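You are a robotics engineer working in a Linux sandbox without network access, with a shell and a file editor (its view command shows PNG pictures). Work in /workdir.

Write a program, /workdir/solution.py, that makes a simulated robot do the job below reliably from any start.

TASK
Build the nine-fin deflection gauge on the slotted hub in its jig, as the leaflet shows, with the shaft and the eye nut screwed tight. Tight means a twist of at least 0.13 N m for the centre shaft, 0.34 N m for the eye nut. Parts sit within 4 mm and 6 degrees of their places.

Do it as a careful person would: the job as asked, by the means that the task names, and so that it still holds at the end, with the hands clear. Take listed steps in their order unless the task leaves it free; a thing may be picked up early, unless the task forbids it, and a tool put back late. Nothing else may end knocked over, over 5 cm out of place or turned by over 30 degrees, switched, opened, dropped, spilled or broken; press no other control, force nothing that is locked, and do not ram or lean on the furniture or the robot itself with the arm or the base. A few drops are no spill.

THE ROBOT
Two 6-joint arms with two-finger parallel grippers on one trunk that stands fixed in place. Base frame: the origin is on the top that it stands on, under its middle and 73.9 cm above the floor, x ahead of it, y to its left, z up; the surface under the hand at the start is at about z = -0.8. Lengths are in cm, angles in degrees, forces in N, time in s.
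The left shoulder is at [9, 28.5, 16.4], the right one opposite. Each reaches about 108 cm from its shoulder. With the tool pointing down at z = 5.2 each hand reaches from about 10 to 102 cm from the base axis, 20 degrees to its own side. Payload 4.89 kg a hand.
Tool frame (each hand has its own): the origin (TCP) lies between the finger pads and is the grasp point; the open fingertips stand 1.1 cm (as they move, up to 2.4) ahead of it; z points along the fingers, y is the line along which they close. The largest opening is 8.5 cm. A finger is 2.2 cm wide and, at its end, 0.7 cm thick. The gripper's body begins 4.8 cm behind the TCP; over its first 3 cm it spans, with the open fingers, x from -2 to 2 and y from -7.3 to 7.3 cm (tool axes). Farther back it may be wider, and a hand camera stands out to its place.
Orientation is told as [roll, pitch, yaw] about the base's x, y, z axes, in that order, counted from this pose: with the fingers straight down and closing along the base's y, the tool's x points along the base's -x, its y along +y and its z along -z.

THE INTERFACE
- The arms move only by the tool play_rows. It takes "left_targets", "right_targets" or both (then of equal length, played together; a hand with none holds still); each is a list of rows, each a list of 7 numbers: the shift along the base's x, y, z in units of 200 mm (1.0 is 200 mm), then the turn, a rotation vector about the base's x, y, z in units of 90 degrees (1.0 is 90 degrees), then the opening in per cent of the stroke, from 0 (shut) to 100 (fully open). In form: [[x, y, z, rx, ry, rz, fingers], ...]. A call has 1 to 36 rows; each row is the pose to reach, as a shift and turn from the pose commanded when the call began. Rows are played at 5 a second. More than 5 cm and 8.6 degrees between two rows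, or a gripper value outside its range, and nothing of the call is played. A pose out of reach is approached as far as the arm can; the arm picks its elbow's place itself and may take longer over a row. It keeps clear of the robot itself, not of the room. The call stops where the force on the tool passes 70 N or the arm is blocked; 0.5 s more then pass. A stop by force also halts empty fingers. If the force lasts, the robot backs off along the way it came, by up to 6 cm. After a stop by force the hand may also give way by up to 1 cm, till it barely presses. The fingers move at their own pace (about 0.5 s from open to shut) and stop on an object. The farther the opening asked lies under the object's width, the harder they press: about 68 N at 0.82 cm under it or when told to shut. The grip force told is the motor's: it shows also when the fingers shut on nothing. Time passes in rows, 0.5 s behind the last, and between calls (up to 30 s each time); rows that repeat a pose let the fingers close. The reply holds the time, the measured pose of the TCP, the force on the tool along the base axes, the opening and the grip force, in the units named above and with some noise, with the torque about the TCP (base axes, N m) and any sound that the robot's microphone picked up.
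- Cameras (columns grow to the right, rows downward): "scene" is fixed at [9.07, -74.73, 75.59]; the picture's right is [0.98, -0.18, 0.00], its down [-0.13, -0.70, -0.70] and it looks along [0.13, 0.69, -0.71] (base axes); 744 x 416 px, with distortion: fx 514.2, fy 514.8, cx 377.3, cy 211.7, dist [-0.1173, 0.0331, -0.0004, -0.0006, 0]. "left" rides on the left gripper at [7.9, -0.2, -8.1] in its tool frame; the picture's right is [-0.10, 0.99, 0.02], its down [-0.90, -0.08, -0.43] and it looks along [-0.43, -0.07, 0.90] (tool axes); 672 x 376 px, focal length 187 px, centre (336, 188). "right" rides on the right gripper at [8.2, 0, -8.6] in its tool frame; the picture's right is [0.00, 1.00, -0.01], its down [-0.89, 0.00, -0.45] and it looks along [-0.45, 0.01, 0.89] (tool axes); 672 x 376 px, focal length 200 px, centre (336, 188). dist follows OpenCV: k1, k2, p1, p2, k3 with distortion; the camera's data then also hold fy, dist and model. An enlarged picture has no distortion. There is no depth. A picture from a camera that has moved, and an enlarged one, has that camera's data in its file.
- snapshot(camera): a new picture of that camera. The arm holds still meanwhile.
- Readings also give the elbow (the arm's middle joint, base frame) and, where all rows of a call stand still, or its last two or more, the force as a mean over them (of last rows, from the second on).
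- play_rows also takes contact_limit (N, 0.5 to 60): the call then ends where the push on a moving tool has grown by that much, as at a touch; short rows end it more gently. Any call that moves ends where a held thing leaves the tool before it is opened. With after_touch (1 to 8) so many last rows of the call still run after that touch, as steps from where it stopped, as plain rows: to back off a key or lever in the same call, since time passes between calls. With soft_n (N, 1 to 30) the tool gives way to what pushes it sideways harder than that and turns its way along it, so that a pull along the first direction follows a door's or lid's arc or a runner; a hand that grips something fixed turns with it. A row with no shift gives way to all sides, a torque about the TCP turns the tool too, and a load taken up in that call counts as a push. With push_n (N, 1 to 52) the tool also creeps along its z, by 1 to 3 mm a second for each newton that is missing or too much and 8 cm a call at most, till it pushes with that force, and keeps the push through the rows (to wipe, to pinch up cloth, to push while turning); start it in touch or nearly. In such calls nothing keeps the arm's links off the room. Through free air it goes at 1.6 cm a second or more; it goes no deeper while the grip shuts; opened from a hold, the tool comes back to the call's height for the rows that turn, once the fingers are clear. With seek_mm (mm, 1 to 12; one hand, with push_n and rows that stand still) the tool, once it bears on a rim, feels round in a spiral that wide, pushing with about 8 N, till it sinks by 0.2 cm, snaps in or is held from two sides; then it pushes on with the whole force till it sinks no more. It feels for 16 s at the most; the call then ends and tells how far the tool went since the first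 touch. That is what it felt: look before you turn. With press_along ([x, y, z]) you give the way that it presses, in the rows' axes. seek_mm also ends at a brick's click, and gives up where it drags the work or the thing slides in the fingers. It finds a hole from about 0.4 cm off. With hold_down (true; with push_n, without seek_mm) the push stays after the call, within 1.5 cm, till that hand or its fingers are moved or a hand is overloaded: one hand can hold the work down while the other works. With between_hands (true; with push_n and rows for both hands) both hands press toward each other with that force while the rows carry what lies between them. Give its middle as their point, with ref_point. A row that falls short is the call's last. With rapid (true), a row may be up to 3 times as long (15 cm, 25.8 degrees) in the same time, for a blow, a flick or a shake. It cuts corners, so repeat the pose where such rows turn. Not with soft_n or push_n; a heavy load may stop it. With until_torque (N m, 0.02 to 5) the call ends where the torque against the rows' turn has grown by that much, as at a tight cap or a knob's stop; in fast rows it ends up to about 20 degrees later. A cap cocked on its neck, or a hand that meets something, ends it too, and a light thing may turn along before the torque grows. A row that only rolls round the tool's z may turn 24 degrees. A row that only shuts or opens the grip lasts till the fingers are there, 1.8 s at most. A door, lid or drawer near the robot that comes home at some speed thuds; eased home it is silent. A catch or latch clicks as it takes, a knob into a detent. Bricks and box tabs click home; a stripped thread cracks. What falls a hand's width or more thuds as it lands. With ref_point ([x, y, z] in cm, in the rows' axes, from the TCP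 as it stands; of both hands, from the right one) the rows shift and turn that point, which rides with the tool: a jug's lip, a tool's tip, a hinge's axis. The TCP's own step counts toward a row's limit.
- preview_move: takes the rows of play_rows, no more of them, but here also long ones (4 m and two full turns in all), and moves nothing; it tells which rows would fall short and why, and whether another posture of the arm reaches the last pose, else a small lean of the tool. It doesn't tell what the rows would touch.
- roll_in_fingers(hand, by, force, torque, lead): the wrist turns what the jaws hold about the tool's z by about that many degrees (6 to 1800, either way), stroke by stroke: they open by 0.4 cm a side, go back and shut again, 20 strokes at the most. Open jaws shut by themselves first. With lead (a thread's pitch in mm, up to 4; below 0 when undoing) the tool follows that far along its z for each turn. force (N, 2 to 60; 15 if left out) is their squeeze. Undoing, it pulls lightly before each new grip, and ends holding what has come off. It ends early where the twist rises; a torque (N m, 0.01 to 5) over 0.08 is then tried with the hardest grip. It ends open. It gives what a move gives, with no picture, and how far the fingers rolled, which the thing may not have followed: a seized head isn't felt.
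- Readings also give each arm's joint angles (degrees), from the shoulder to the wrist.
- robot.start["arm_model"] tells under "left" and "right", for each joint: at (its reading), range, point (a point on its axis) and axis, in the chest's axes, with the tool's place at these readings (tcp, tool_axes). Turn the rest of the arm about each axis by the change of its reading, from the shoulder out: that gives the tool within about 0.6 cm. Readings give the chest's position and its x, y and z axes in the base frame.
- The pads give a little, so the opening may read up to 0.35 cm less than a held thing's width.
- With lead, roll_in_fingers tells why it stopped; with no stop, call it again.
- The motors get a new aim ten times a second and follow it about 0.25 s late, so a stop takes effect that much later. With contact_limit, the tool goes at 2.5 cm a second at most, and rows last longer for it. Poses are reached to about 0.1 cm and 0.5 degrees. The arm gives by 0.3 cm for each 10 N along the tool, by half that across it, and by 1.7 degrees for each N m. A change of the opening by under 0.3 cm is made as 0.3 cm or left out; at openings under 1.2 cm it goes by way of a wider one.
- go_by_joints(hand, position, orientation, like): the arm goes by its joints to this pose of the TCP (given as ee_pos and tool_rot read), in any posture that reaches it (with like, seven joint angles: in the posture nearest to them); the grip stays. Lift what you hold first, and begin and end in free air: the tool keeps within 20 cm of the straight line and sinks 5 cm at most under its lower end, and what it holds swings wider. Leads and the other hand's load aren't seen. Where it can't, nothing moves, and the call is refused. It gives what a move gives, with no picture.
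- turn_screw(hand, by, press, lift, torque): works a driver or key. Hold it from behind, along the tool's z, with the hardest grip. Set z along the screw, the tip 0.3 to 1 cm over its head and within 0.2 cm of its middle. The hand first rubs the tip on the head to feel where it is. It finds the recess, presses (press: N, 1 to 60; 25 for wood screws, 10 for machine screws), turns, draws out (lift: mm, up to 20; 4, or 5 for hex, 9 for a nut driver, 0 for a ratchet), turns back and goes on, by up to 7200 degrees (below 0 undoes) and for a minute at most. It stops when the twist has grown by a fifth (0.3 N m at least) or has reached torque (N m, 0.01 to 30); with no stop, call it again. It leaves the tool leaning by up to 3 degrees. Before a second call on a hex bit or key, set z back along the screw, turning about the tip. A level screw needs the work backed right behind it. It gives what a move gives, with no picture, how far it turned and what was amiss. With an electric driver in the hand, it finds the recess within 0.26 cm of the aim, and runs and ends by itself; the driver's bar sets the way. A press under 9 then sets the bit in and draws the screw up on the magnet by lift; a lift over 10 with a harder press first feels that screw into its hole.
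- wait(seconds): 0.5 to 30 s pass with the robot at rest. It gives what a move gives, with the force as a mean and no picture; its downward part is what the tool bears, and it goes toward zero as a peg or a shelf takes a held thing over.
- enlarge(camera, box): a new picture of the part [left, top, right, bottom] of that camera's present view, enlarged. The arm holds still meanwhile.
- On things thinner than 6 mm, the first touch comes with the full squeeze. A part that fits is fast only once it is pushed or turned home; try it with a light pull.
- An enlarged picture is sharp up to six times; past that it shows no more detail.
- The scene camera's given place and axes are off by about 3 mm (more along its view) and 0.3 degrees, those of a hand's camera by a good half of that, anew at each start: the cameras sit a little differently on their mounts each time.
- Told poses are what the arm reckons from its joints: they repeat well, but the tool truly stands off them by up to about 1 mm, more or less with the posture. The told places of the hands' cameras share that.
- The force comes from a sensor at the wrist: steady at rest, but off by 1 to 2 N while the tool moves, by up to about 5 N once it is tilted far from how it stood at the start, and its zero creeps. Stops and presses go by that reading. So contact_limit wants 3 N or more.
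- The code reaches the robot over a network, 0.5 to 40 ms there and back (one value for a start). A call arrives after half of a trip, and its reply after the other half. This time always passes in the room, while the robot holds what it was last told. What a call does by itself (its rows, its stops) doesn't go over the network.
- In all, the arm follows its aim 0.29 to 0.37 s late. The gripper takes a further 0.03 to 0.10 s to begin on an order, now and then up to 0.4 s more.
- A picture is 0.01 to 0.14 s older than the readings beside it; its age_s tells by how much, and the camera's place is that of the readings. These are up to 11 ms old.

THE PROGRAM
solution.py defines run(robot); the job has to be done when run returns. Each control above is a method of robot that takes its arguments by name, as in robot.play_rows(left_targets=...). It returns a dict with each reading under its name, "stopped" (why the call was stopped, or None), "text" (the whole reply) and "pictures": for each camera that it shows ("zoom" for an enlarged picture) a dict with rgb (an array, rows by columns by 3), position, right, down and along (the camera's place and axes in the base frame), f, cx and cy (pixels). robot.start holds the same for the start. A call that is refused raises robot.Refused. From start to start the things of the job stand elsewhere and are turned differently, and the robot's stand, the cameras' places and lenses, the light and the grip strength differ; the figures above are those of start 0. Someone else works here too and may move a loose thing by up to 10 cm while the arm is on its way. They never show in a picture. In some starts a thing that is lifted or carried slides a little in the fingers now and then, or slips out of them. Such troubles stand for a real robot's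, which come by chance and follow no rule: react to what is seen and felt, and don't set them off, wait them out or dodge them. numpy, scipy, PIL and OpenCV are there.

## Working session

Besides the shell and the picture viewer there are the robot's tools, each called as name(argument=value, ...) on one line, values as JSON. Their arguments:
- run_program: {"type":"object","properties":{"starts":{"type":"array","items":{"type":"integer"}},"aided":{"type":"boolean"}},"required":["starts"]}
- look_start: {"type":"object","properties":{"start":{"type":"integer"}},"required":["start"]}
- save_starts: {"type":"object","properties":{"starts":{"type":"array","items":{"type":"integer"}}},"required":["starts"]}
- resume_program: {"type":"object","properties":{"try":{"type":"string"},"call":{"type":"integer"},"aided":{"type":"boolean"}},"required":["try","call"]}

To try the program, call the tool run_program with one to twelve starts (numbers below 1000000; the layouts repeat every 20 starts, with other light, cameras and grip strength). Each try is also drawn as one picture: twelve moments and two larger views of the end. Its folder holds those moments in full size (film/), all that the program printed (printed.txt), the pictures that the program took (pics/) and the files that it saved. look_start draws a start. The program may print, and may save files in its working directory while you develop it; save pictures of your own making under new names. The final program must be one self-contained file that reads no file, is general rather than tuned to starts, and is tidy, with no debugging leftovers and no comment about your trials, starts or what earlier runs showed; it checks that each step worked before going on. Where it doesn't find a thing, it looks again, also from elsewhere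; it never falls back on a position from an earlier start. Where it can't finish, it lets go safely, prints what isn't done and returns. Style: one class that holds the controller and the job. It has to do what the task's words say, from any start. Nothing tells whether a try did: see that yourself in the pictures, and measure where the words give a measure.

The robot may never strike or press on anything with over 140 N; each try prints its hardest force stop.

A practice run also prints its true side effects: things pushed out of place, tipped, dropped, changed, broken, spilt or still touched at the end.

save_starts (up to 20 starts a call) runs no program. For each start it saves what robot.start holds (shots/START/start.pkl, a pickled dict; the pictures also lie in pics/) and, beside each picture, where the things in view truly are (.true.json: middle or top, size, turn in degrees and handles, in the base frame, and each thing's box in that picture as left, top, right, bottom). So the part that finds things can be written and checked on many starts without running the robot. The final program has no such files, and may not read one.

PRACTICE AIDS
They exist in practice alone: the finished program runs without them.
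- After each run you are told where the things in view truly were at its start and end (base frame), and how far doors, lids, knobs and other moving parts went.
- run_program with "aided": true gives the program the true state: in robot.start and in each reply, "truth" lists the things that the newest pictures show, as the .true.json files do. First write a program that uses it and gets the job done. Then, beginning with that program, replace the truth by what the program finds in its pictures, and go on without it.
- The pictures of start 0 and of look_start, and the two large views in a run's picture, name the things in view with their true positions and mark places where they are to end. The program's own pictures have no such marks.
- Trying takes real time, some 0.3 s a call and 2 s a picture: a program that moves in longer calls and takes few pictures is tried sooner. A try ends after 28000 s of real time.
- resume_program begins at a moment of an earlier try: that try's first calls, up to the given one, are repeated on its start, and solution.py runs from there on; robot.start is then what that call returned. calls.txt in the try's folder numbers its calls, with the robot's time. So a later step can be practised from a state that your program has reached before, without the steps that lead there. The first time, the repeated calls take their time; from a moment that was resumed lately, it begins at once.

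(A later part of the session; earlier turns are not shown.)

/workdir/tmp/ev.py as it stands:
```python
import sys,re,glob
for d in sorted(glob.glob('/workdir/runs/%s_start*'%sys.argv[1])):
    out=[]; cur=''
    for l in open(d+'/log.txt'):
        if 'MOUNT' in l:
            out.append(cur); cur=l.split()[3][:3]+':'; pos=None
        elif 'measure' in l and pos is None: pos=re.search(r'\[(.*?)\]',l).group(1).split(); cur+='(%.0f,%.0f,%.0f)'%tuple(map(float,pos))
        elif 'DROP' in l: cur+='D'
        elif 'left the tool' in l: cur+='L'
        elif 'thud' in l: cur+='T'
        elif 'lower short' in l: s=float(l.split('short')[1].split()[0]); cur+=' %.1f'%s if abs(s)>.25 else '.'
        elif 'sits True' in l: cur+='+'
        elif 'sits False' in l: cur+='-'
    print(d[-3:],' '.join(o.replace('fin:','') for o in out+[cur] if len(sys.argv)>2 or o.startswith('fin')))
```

run_program(starts=[410,411,412,413,414,415,416,417,418,419])

```text
start 410: the program ran to its end; ended at 1120 s after 524 calls; force stops 0; side effects: none; picture: runs/031_start410/film.png
truly, at the start (base frame, cm): gauge fin middle [45.3, 32.7, 6.9], turned 168.0 degrees; gauge fin middle [44.4, 28.6, 6.9], turned 168.0 degrees; gauge fin middle [43.6, 24.5, 6.9], turned 168.0 degrees; gauge fin middle [42.7, 20.4, 6.9], turned 168.0 degrees; gauge fin middle [41.8, 16.3, 6.9], turned 168.0 degrees; gauge fin middle [47.0, -14.2, 6.9], turned -175.0 degrees; gauge fin middle [47.4, -18.4, 6.9], turned -175.0 degrees; gauge fin middle [47.7, -22.6, 6.9], turned -175.0 degrees; gauge fin middle [48.1, -26.7, 6.9], turned -175.0 degrees; nose cap middle [20.2, 16.0, 1.1], turned -53.0 degrees; brass washer middle [53.1, -2.5, -0.7], turned 158.0 degrees; red collar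 middle [58.6, -8.5, -0.5], turned -170.0 degrees; centre shaft middle [27.6, -27.1, 8.5], turned -5.0 degrees; eye nut middle [25.9, -15.2, 0.1], turned -32.0 degrees; alcohol spray trigger middle [57.1, 43.8, 17.2], turned to -0.0 degrees (shut 0.0, open 20.0); alcohol spray middle [59.4, 46.1, 10.4], turned 44.0 degrees
truly, at the end (base frame, cm): gauge fin middle [35.9, -4.0, 10.5], turned -171.0 degrees; gauge fin middle [36.6, -0.9, 10.5], turned 150.0 degrees; gauge fin middle [39.0, 1.1, 10.5], turned 110.0 degrees; gauge fin middle [42.1, 1.1, 10.5], turned 70.0 degrees; gauge fin middle [44.6, -0.9, 10.5], turned 30.0 degrees; gauge fin middle [43.5, -6.8, 10.5], turned -50.0 degrees; gauge fin middle [45.1, -4.1, 10.5], turned -10.0 degrees; gauge fin middle [40.6, -7.8, 10.5], turned -90.0 degrees; gauge fin middle [37.6, -6.7, 10.5], turned -130.0 degrees; nose cap middle [40.5, -3.2, 18.0], turned -63.0 degrees; red collar middle [40.6, -3.2, 20.9], turned -141.0 degrees; centre shaft middle [40.5, -3.2, 14.3], turned 154.0 degrees; eye nut middle [40.5, -3.2, 24.3], turned -17.0 degrees
truly, parts that move: alcohol spray trigger turns from 0 (shut) to 20 (open) degrees: -0 at the start, -0 to -0 on the way, -0 at the end

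start 411: the program ran to its end; ended at 1174 s after 577 calls; force stops 0; side effects: none; picture: runs/031_start411/film.png
truly, at the start (base frame, cm): gauge fin middle [42.4, 29.8, 7.8], turned -145.0 degrees; gauge fin middle [44.8, 26.4, 7.8], turned -145.0 degrees; gauge fin middle [47.2, 23.0, 7.8], turned -145.0 degrees; gauge fin middle [49.6, 19.5, 7.8], turned -145.0 degrees; gauge fin middle [52.0, 16.1, 7.8], turned -145.0 degrees; gauge fin middle [54.4, -15.6, 7.8], turned 173.0 degrees; gauge fin middle [53.9, -19.7, 7.8], turned 173.0 degrees; gauge fin middle [53.4, -23.9, 7.8], turned 173.0 degrees; gauge fin middle [52.9, -28.0, 7.8], turned 173.0 degrees; nose cap middle [27.1, 0.4, 1.8], turned -5.0 degrees; brass washer middle [45.5, -17.0, 0.0], turned -71.0 degrees; red collar middle [26.5, -14.9, 0.2], turned -172.0 degrees; centre shaft middle [35.8, -16.9, 9.5], turned 50.0 degrees; eye nut middle [38.8, -43.1, 0.8], turned -33.0 degrees; fin holder middle [55.1, -22.0, 1.1], turned -97.0 degrees; parts board middle [38.1, -25.1, 1.1], turned -87.0 degrees
truly, at the end (base frame, cm): gauge fin middle [37.4, -1.2, 11.5], turned -174.0 degrees; gauge fin middle [38.1, 1.8, 11.5], turned 146.0 degrees; gauge fin middle [40.6, 3.8, 11.5], turned 105.0 degrees; gauge fin middle [43.8, 3.5, 11.5], turned 66.0 degrees; gauge fin middle [46.1, 1.3, 11.5], turned 26.0 degrees; gauge fin middle [44.6, -4.5, 11.5], turned -55.0 degrees; gauge fin middle [46.3, -1.8, 11.5], turned -14.0 degrees; gauge fin middle [41.5, -5.4, 11.5], turned -94.0 degrees; gauge fin middle [38.7, -4.0, 11.5], turned -134.0 degrees; nose cap middle [41.8, -0.7, 19.2], turned 20.0 degrees; brass washer middle [41.8, -0.7, 21.5], turned -54.0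 degrees; red collar middle [41.9, -0.7, 22.2], turned 170.0 degrees; centre shaft middle [41.9, -0.7, 15.5], turned -173.0 degrees; eye nut middle [41.9, -0.7, 25.7], turned -105.0 degrees

start 412: the program ran to its end; ended at 1132 s after 554 calls; force stops 0; side effects: none; picture: runs/031_start412/film.png
truly, at the start (base frame, cm): gauge fin middle [28.9, 24.4, 6.8], turned 179.0 degrees; gauge fin middle [28.8, 20.6, 6.8], turned 179.0 degrees; gauge fin middle [28.8, 16.8, 6.8], turned 179.0 degrees; gauge fin middle [28.7, 13.0, 6.8], turned 179.0 degrees; gauge fin middle [28.6, 9.1, 6.8], turned 179.0 degrees; gauge fin middle [39.9, -24.1, 6.8], turned 174.0 degrees; gauge fin middle [39.5, -27.9, 6.8], turned 174.0 degrees; gauge fin middle [39.0, -31.7, 6.8], turned 174.0 degrees; gauge fin middle [38.6, -35.5, 6.8], turned 174.0 degrees; nose cap middle [13.0, 7.7, 1.4], turned 167.0 degrees; brass washer middle [31.1, -18.4, -0.2], turned 175.0 degrees; red collar middle [39.6, -2.4, 0.0], turned -92.0 degrees; eye nut middle [1.4, -24.6, 0.9], turned -147.0 degrees; leaflet middle [57.1, -34.0, 12.4], turned -94.0 degrees; fin holder middle [40.5, -30.0, 0.8], turned -96.0 degrees; fin holder middle [30.1, 16.8, 0.8], turned -91.0 degrees
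truly, at the end (base frame, cm): gauge fin middle [25.7, -5.9, 10.1], turned 174.0 degrees; gauge fin middle [26.8, -3.2, 10.1], turned 135.0 degrees; gauge fin middle [29.5, -2.0, 10.1], turned 95.0 degrees; gauge fin middle [33.9, -5.1, 10.1], turned 15.0 degrees; gauge fin middle [32.2, -2.7, 10.1], turned 55.0 degrees; gauge fin middle [31.6, -10.0, 10.1], turned -65.0 degrees; gauge fin middle [33.7, -8.0, 10.1], turned -24.0 degrees; gauge fin middle [28.8, -10.3, 10.1], turned -105.0 degrees; gauge fin middle [26.4, -8.7, 10.1], turned -145.0 degrees; nose cap middle [29.8, -6.2, 17.0], turned -177.0 degrees; brass washer middle [29.8, -6.2, 19.1], turned -169.0 degrees; red collar middle [29.8, -6.2, 19.7], turned -157.0 degrees; centre shaft middle [29.8, -6.2, 13.6], turned 23.0 degrees; eye nut middle [29.8, -6.2, 22.8], turned -40.0 degrees

start 413: the program ran to its end; ended at 1093 s after 521 calls; force stops 0; side effects: none; picture: runs/031_start413/film.png
truly, at the start (base frame, cm): gauge fin middle [40.3, 23.3, 7.0], turned -140.0 degrees; gauge fin middle [42.8, 20.3, 7.0], turned -140.0 degrees; gauge fin middle [45.4, 17.3, 7.0], turned -140.0 degrees; gauge fin middle [47.9, 14.3, 7.0], turned -140.0 degrees; gauge fin middle [50.4, 11.3, 7.0], turned -140.0 degrees; gauge fin middle [34.9, -14.9, 7.0], turned 155.0 degrees; gauge fin middle [33.2, -18.4, 7.0], turned 155.0 degrees; gauge fin middle [31.6, -22.0, 7.0], turned 155.0 degrees; gauge fin middle [29.9, -25.5, 7.0], turned 155.0 degrees; nose cap middle [14.4, 23.7, 1.2], turned -3.0 degrees; brass washer middle [15.9, 0.6, -0.5], turned -19.0 degrees; red collar middle [39.3, 0.6, -0.3], turned -91.0 degrees; centre shaft middle [17.4, -17.6, 8.6], turned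 157.0 degrees; eye nut middle [27.1, -32.0, 0.2], turned 15.0 degrees; alcohol spray trigger middle [51.3, -1.3, 17.3], turned to -0.0 degrees (shut 0.0, open 20.0); alcohol spray middle [54.1, -2.3, 10.5], turned -19.0 degrees
truly, at the end (base frame, cm): gauge fin middle [24.4, 0.2, 10.5], turned -156.0 degrees; gauge fin middle [26.0, 5.5, 10.5], turned 124.0 degrees; gauge fin middle [31.5, 4.9, 10.5], turned 44.0 degrees; gauge fin middle [28.9, 6.2, 10.5], turned 84.0 degrees; gauge fin middle [24.2, 3.1, 10.5], turned 163.0 degrees; gauge fin middle [31.8, -0.7, 10.5], turned -37.0 degrees; gauge fin middle [29.4, -2.3, 10.5], turned -77.0 degrees; gauge fin middle [32.6, 2.1, 10.5], turned 3.0 degrees; gauge fin middle [26.4, -2.0, 10.5], turned -117.0 degrees; nose cap middle [28.4, 1.9, 17.9], turned 0.0 degrees; brass washer middle [28.3, 1.9, 20.1], turned -16.0 degrees; red collar middle [28.3, 1.9, 20.8], turned -49.0 degrees; centre shaft middle [28.3, 1.9, 14.3], turned 60.0 degrees; eye nut middle [28.3, 1.9, 24.1], turned 4.0 degrees
truly, parts that move: alcohol spray trigger turns from 0 (shut) to 20 (open) degrees: -0 at the start, -0 to -0 on the way, -0 at the end

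start 414: the program ran to its end; ended at 1092 s after 519 calls; force stops 0; side effects: none; picture: runs/031_start414/film.png
truly, at the start (base frame, cm): gauge fin middle [51.5, 32.1, 7.0], turned 155.0 degrees; gauge fin middle [49.9, 28.6, 7.0], turned 155.0 degrees; gauge fin middle [48.3, 25.2, 7.0], turned 155.0 degrees; gauge fin middle [46.7, 21.7, 7.0], turned 155.0 degrees; gauge fin middle [45.1, 18.3, 7.0], turned 155.0 degrees; gauge fin middle [45.4, -5.4, 7.0], turned -178.0 degrees; gauge fin middle [45.5, -9.2, 7.0], turned -178.0 degrees; gauge fin middle [45.6, -13.0, 7.0], turned -178.0 degrees; gauge fin middle [45.7, -16.8, 7.0], turned -178.0 degrees; nose cap middle [17.3, 21.1, 1.5], turned -133.0 degrees; brass washer middle [25.5, -17.1, -0.2], turned 104.0 degrees; red collar middle [45.3, 2.9, 0.0], turned 148.0 degrees; centre shaft middle [25.5, -5.9, 8.6], turned -16.0 degrees; eye nut middle [20.7, -25.7, 1.1], turned 22.0 degrees; leaflet middle [66.1, -8.3, 11.9], turned -83.0 degrees; fin holder middle [49.4, 24.6, 0.8], turned -115.0 degrees
truly, at the end (base frame, cm): gauge fin middle [30.0, 7.7, 10.5], turned -174.0 degrees; gauge fin middle [30.6, 10.5, 10.5], turned 146.0 degrees; gauge fin middle [32.9, 12.2, 10.5], turned 106.0 degrees; gauge fin middle [38.2, 7.2, 10.5], turned -14.0 degrees; gauge fin middle [37.9, 10.0, 10.5], turned 27.0 degrees; gauge fin middle [35.8, 12.0, 10.5], turned 66.0 degrees; gauge fin middle [36.6, 4.8, 10.5], turned -53.0 degrees; gauge fin middle [33.8, 4.0, 10.5], turned -94.0 degrees; gauge fin middle [31.2, 5.2, 10.5], turned -134.0 degrees; nose cap middle [34.1, 8.1, 17.7], turned -107.0 degrees; brass washer middle [34.1, 8.1, 19.8], turned 130.0 degrees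; red collar middle [34.1, 8.1, 20.5], turned 132.0 degrees; centre shaft middle [34.1, 8.2, 14.2], turned 40.0 degrees; eye nut middle [34.1, 8.2, 23.7], turned 155.0 degrees

start 415: the program ran to its end; ended at 1172 s after 563 calls; force stops 0; side effects: none; picture: runs/031_start415/film.png
truly, at the start (base frame, cm): gauge fin middle [32.2, -38.7, 6.4], turned -13.0 degrees; gauge fin middle [33.1, -35.0, 6.4], turned -13.0 degrees; gauge fin middle [34.0, -31.3, 6.4], turned -13.0 degrees; gauge fin middle [34.8, -27.6, 6.4], turned -13.0 degrees; gauge fin middle [35.7, -23.9, 6.4], turned -13.0 degrees; gauge fin middle [46.9, 11.7, 6.4], turned -56.0 degrees; gauge fin middle [50.1, 13.8, 6.4], turned -56.0 degrees; gauge fin middle [53.2, 15.9, 6.4], turned -56.0 degrees; gauge fin middle [56.4, 18.0, 6.4], turned -56.0 degrees; nose cap middle [16.2, 7.4, 1.1], turned -172.0 degrees; brass washer middle [40.2, 6.8, -0.4], turned 173.0 degrees; red collar middle [14.3, -1.9, -0.3], turned 31.0 degrees; centre shaft middle [15.9, -22.1, 7.9], turned 96.0 degrees; eye nut middle [23.2, -6.6, 0.2], turned 58.0 degrees; alcohol spray trigger middle [27.0, -54.9, 16.8], turned to -0.0 degrees (shut 0.0, open 20.0); leaflet middle [53.5, -22.7, 13.2], turned -100.0 degrees
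truly, at the end (base frame, cm): gauge fin middle [27.5, -5.2, 9.7], turned -148.0 degrees; gauge fin middle [29.8, -6.9, 9.7], turned -108.0 degrees; gauge fin middle [30.9, 1.4, 9.7], turned 92.0 degrees; gauge fin middle [26.9, -2.3, 9.7], turned 172.0 degrees; gauge fin middle [28.3, 0.2, 9.7], turned 131.0 degrees; gauge fin middle [33.6, 0.4, 9.7], turned 52.0 degrees; gauge fin middle [35.1, -2.0, 9.7], turned 12.0 degrees; gauge fin middle [32.7, -6.7, 9.7], turned -68.0 degrees; gauge fin middle [34.8, -4.8, 9.7], turned -27.0 degrees; nose cap middle [31.1, -2.9, 16.5], turned -159.0 degrees; brass washer middle [31.1, -2.9, 18.6], turned 145.0 degrees; red collar middle [31.1, -2.9, 19.2], turned 43.0 degrees; centre shaft middle [31.1, -2.9, 13.2], turned -92.0 degrees; eye nut middle [31.1, -2.9, 22.3], turned 70.0 degrees
truly, parts that move: alcohol spray trigger turns from 0 (shut) to 20 (open) degrees: -0 at the start, -0 to -0 on the way, -0 at the end

start 416: the program ran to its end; ended at 1162 s after 534 calls; force stops 0; side effects: none; picture: runs/031_start416/film.png
truly, at the start (base frame, cm): gauge fin middle [36.9, 25.1, 7.8], turned -172.0 degrees; gauge fin middle [37.5, 21.0, 7.8], turned -172.0 degrees; gauge fin middle [38.1, 16.9, 7.8], turned -172.0 degrees; gauge fin middle [38.7, 12.8, 7.8], turned -172.0 degrees; gauge fin middle [39.3, 8.6, 7.8], turned -172.0 degrees; gauge fin middle [21.2, -33.4, 7.8], turned 15.0 degrees; gauge fin middle [20.1, -29.3, 7.8], turned 15.0 degrees; gauge fin middle [19.1, -25.3, 7.8], turned 15.0 degrees; gauge fin middle [18.0, -21.3, 7.8], turned 15.0 degrees; nose cap middle [16.9, 1.9, 1.7], turned -137.0 degrees; brass washer middle [50.5, -0.5, -0.2], turned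 -32.0 degrees; red collar middle [50.8, -39.7, 0.0], turned 78.0 degrees; centre shaft middle [37.6, -37.0, 9.6], turned -18.0 degrees; eye nut middle [13.2, -11.6, 0.5], turned 161.0 degrees; leaflet middle [65.9, -34.8, 13.1], turned -94.0 degrees; parts board middle [40.6, -26.4, 0.9], turned 76.0 degrees
truly, at the end (base frame, cm): gauge fin middle [30.6, -3.7, 11.7], turned 174.0 degrees; gauge fin middle [39.3, -6.2, 11.7], turned -26.0 degrees; gauge fin middle [34.8, 0.4, 11.7], turned 94.0 degrees; gauge fin middle [39.7, -3.0, 11.7], turned 14.0 degrees; gauge fin middle [37.9, -0.4, 11.7], turned 54.0 degrees; gauge fin middle [31.4, -6.8, 11.7], turned -146.0 degrees; gauge fin middle [34.0, -8.6, 11.7], turned -106.0 degrees; gauge fin middle [31.9, -0.8, 11.7], turned 134.0 degrees; gauge fin middle [37.1, -8.4, 11.7], turned -66.0 degrees; nose cap middle [35.2, -4.2, 19.6], turned -162.0 degrees; brass washer middle [35.2, -4.1, 22.0], turned -59.0 degrees; red collar middle [35.2, -4.1, 22.7], turned 133.0 degrees; centre shaft middle [35.2, -4.1, 15.7], turned 151.0 degrees; eye nut middle [35.2, -4.1, 26.3], turned -47.0 degrees

start 417: the program ran to its end; ended at 1099 s after 513 calls; force stops 0; side effects: none; picture: runs/031_start417/film.png
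truly, at the start (base frame, cm): gauge fin middle [50.4, 27.8, 8.3], turned 164.0 degrees; gauge fin middle [49.2, 23.7, 8.3], turned 164.0 degrees; gauge fin middle [48.0, 19.6, 8.3], turned 164.0 degrees; gauge fin middle [46.9, 15.6, 8.3], turned 164.0 degrees; gauge fin middle [45.7, 11.5, 8.3], turned 164.0 degrees; gauge fin middle [46.5, -19.2, 8.3], turned 171.0 degrees; gauge fin middle [45.8, -23.4, 8.3], turned 171.0 degrees; gauge fin middle [45.1, -27.6, 8.3], turned 171.0 degrees; gauge fin middle [44.4, -31.8, 8.3], turned 171.0 degrees; nose cap middle [63.6, -1.3, 1.4], turned -83.0 degrees; brass washer middle [22.2, -52.3, -0.7], turned -57.0 degrees; red collar middle [23.0, -27.1, -0.4], turned -82.0 degrees; centre shaft middle [36.3, -20.9, 10.2], turned 165.0 degrees; eye nut middle [35.6, -44.3, 0.1], turned -107.0 degrees; leaflet middle [64.9, -47.8, 14.9], turned -86.0 degrees; fin holder middle [49.4, 19.3, 0.6], turned -106.0 degrees
truly, at the end (base frame, cm): gauge fin middle [37.3, -5.5, 12.6], turned 170.0 degrees; gauge fin middle [38.9, -2.7, 12.6], turned 129.0 degrees; gauge fin middle [42.0, -1.6, 12.6], turned 90.0 degrees; gauge fin middle [45.0, -2.7, 12.6], turned 50.0 degrees; gauge fin middle [46.6, -5.5, 12.6], turned 10.0 degrees; gauge fin middle [46.0, -8.6, 12.6], turned -30.0 degrees; gauge fin middle [43.6, -10.7, 12.6], turned -70.0 degrees; gauge fin middle [40.3, -10.7, 12.6], turned -110.0 degrees; gauge fin middle [37.9, -8.6, 12.6], turned -150.0 degrees; nose cap middle [42.0, -6.3, 21.4], turned -113.0 degrees; brass washer middle [42.0, -6.3, 24.1], turned -7.0 degrees; red collar middle [41.9, -6.3, 24.9], turned -72.0 degrees; centre shaft middle [41.9, -6.3, 17.1], turned -138.0 degrees; eye nut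 middle [41.9, -6.3, 28.9], turned -120.0 degrees

start 418: the program ran to its end; ended at 1120 s after 559 calls; force stops 0; side effects: none; picture: runs/031_start418/film.png
truly, at the start (base frame, cm): gauge fin middle [51.5, 31.7, 6.3], turned 160.0 degrees; gauge fin middle [50.1, 28.1, 6.3], turned 160.0 degrees; gauge fin middle [48.8, 24.4, 6.3], turned 160.0 degrees; gauge fin middle [47.4, 20.8, 6.3], turned 160.0 degrees; gauge fin middle [46.1, 17.1, 6.3], turned 160.0 degrees; gauge fin middle [30.3, -29.7, 6.3], turned 0.0 degrees; gauge fin middle [30.3, -25.8, 6.3], turned 0.0 degrees; gauge fin middle [30.3, -21.9, 6.3], turned 0.0 degrees; gauge fin middle [30.3, -18.0, 6.3], turned 0.0 degrees; nose cap middle [55.9, 5.6, 1.3], turned 159.0 degrees; brass washer middle [25.4, 2.0, -0.3], turned -97.0 degrees; red collar middle [43.9, -40.6, -0.1], turned -80.0 degrees; centre shaft middle [47.5, -30.5, 7.8], turned 4.0 degrees; eye nut middle [50.2, -7.0, 0.4], turned -38.0 degrees; leaflet middle [66.1, -27.4, 11.5], turned -91.0 degrees; parts board middle [45.7, -22.7, 0.6], turned 117.0 degrees
truly, at the end (base frame, cm): gauge fin middle [34.4, -1.0, 9.5], turned -141.0 degrees; gauge fin middle [36.9, -2.6, 9.5], turned -100.0 degrees; gauge fin middle [37.0, 5.9, 9.5], turned 99.0 degrees; gauge fin middle [39.9, 5.4, 9.5], turned 59.0 degrees; gauge fin middle [41.7, 3.1, 9.5], turned 19.0 degrees; gauge fin middle [33.5, 1.7, 9.5], turned 179.0 degrees; gauge fin middle [34.5, 4.4, 9.5], turned 139.0 degrees; gauge fin middle [39.8, -2.1, 9.5], turned -61.0 degrees; gauge fin middle [41.7, 0.1, 9.5], turned -21.0 degrees; nose cap middle [37.7, 1.6, 16.1], turned 138.0 degrees; brass washer middle [37.7, 1.7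, 18.0], turned -119.0 degrees; red collar middle [37.7, 1.7, 18.6], turned -27.0 degrees; centre shaft middle [37.7, 1.6, 12.9], turned -160.0 degrees; eye nut middle [37.7, 1.6, 21.6], turned 14.0 degrees
truly, parts that move: alcohol spray trigger turns from 0 (shut) to 20 (open) degrees: -0 at the start, -0 to -0 on the way, -0 at the end

start 419: the program ran to its end; ended at 1142 s after 517 calls; force stops 0; side effects: none; picture: runs/031_start419/film.png
truly, at the start (base frame, cm): gauge fin middle [42.3, 34.0, 6.7], turned -165.0 degrees; gauge fin middle [43.3, 30.0, 6.7], turned -165.0 degrees; gauge fin middle [44.3, 26.0, 6.7], turned -165.0 degrees; gauge fin middle [45.4, 22.0, 6.7], turned -165.0 degrees; gauge fin middle [46.4, 18.0, 6.7], turned -165.0 degrees; gauge fin middle [48.3, -16.2, 6.7], turned -163.0 degrees; gauge fin middle [49.5, -20.2, 6.7], turned -163.0 degrees; gauge fin middle [50.7, -24.2, 6.7], turned -163.0 degrees; gauge fin middle [51.9, -28.2, 6.7], turned -163.0 degrees; nose cap middle [20.5, 2.1, 1.0], turned -44.0 degrees; brass washer middle [40.2, -15.0, -0.7], turned 24.0 degrees; red collar middle [52.2, -37.4, -0.5], turned -35.0 degrees; centre shaft middle [32.6, -19.5, 8.2], turned 146.0 degrees; eye nut middle [48.3, -7.7, 0.1], turned -34.0 degrees; fin holder middle [45.7, 26.4, 0.4], turned -75.0 degrees; leaflet middle [69.8, -25.4, 11.6], turned -77.0 degrees
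truly, at the end (base frame, cm): gauge fin middle [32.7, 0.2, 10.1], turned -173.0 degrees; gauge fin middle [33.4, 3.2, 10.1], turned 147.0 degrees; gauge fin middle [35.9, 5.1, 10.1], turned 107.0 degrees; gauge fin middle [39.1, 4.9, 10.1], turned 67.0 degrees; gauge fin middle [41.4, 2.8, 10.1], turned 27.0 degrees; gauge fin middle [40.0, -3.0, 10.1], turned -53.0 degrees; gauge fin middle [41.7, -0.3, 10.1], turned -13.0 degrees; gauge fin middle [37.0, -3.9, 10.1], turned -92.0 degrees; gauge fin middle [34.1, -2.6, 10.1], turned -133.0 degrees; nose cap middle [37.3, 0.8, 17.4], turned -17.0 degrees; brass washer middle [37.3, 0.8, 19.6], turned 50.0 degrees; red collar middle [37.3, 0.8, 20.2], turned 30.0 degrees; centre shaft middle [37.2, 0.7, 13.9], turned -156.0 degrees; eye nut middle [37.2, 0.7, 23.5], turned -121.0 degrees
```

```bash
cd /workdir && ls && ls dev tmp | head -100 && cat dev/build.sh && cat tmp/tr.sh && wc -l dev/p*.py
```

```text
dev
pics
runs
shots
solution.py
start0
tmp
dev:
build.sh
data.py
dbg.py
e1.py
e2.py
e3.py
e4.py
e5.py
e6.py
e7.py
e8.py
e9.py
ed.py
exp_drop.py
kin.py
lib0.py
log.py
p1.py
p2.py
p3.py
p4.py
p5.py
t.py
util.py

tmp:
a.png
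a.py
b.png
cal.pkl
dev_before_strays
drops.py
e.py
e1.py
e2.py
e3.py
e4.py
e5.py
ev.py
found0.pkl
found1.pkl
lg.sh
m.png
m2.png
mem.txt
mock.py
mont.py
o0.txt
o1.txt
o2.txt
o4.txt
o6.txt
plan.py
rv.py
scenes0.png
scenes1.png
slips.py
solution_023.py
stray.py
sum.sh
t1.py
t10.py
t11.py
t2.py
t20.py
t21.py
t22.py
t23.py
t24.py
t25.py
t26.py
t27.py
t28.py
t29.py
t3.py
t30.py
t31.py
t32.py
t33.py
t34.py
t4.py
t40.py
t41.py
t42.py
t43.py
t44.py
t45.py
t46.py
t47.py
t48.py
t49.py
t5.py
t50.py
t51.py
t52.py
t53.py
t54.py
t55.py
t56.py
#!/bin/bash
# build.sh -> final; build.sh dbg [try call [steps]] -> debug build
cd /workdir
python - "$@" <<'P'
import sys,os
s='\n\n\n'.join(open(f'dev/p{i}.py').read().rstrip() for i in range(1,6))+'\n'
a=sys.argv[1:]
if a: s+=open('dev/dbg.py').read()+'RESUME=%r\nSTEPS=%s\n'%((a[1],int(a[2])) if a[1:] else None,a[3] if a[3:] else 99)
if a: s+='DROPS=%r\nSEED=%s\n'%(os.environ.get('DROPS','').split(),os.environ.get('SEED',0))
open('solution.py','w').write(s); compile(s,'s','exec')
P
#!/bin/bash
# tr.sh RUN : troubles in each try
for d in runs/$1_*; do f=$d/log.txt; [ -f $f ] || f=$d/printed.txt; echo "${d##*start}: $(grep -E '^( *[0-9.]+ #[0-9]+ )?(centre shaft|fin|nose cap|brass washer|red collar|eye nut|letting go|first look|Stopped):|passed its limit|Traceback' $f | sed -E 's/^ *[0-9.]+ //; s/ +> play_rows.*passed its/ /' | cut -c1-70 | tr '\n' ';' | cut -c1-600)"; done
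  217 dev/p1.py
  363 dev/p2.py
  204 dev/p3.py
  299 dev/p4.py
  759 dev/p5.py
 1842 total
```

```bash
cd /workdir && export OMP_NUM_THREADS=1 && tmp/tr.sh 031 2>&1 | cut -c1-200 | head -120; python tmp/ev.py 031 2>&1 | cut -c1-200 | head -60
```

```text
410: 
411: 
412: #348 brass washer: it isn't where it seemed to be;
413: 
414: 
415: 
416: 
417: 
418: #382 red collar: it isn't where it seemed to be;
419: 
410 (47,-14,7) 0.4 0.4+ (47,-18,7).+ (42,16,7).+ (48,-23,7).+ (43,20,7).+ (48,-27,7).+ (44,25,7).+ (44,29,7).+ (45,33,7).+
411 (54,-16,8).+ (52,16,8).+ (50,20,8) 2.8 4.6 2.8 2.8+ (54,-20,8) 0.6 0.6+ (47,23,8).+ (53,-24,8).+ (45,26,8) 2.3 4.2 2.3 2.3+ (53,-28,8).+ (43,30,8) 0.7 0.6+
412 (29,9,7).+ (29,13,7).+ (40,-24,7) 0.6 0.5+ (29,17,7).+ (39,-28,7).+ (29,21,7) 0.3.+ (39,-32,7).+ (29,24,7).+ (39,-35,7).+
413 (35,-15,7) -0.3+ (33,-18,7).+ (45,17,7).+ (48,14,7).+ (32,-22,7).+ (43,20,7).+ (50,11,7).+ (40,23,7).+ (30,-25,7).+
414 (45,18,7).+ (45,-5,7).+ (47,22,7).+ (45,-9,7).+ (48,25,7).+ (46,-13,7).+ (50,29,7).+ (46,-17,7).+ (51,32,7).+
415 (36,-24,6) 1.5 1.7.+ (47,12,6).+ (35,-28,7).+ (50,14,6).+ (34,-31,7).+ (53,16,6).+ (33,-35,7).+ (56,18,6).+ (32,-39,6).+
416 (39,9,8).+ (39,13,8).+ (38,17,8).+ (37,21,8).+ (18,-21,8).+ (19,-25,8).+ (37,25,8).+ (20,-29,8).+ (21,-34,7).+
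417 (46,-19,8).+ (46,12,8).+ (46,-23,8).+ (45,-28,8).+ (47,16,8).+ (44,-32,8).+ (48,20,8).+ (49,24,8).+ (50,28,8).+
418 (46,17,6) 0.8 0.9+ (30,-18,6) 0.6 0.6+ (47,21,6).+ (30,-22,6).+ (49,24,6).+ (30,-26,6)L+ (50,28,6) 0.4 0.4+ (30,-30,6).+ (51,32,6) 1.8 2.1 0.5 0.5+
419 (48,-16,7).+ (46,18,7).+ (45,22,7).+ (50,-20,6).+ (44,26,7).+ (51,-24,6).+ (43,30,7).+ (52,-28,6).+ (42,34,7).+
```

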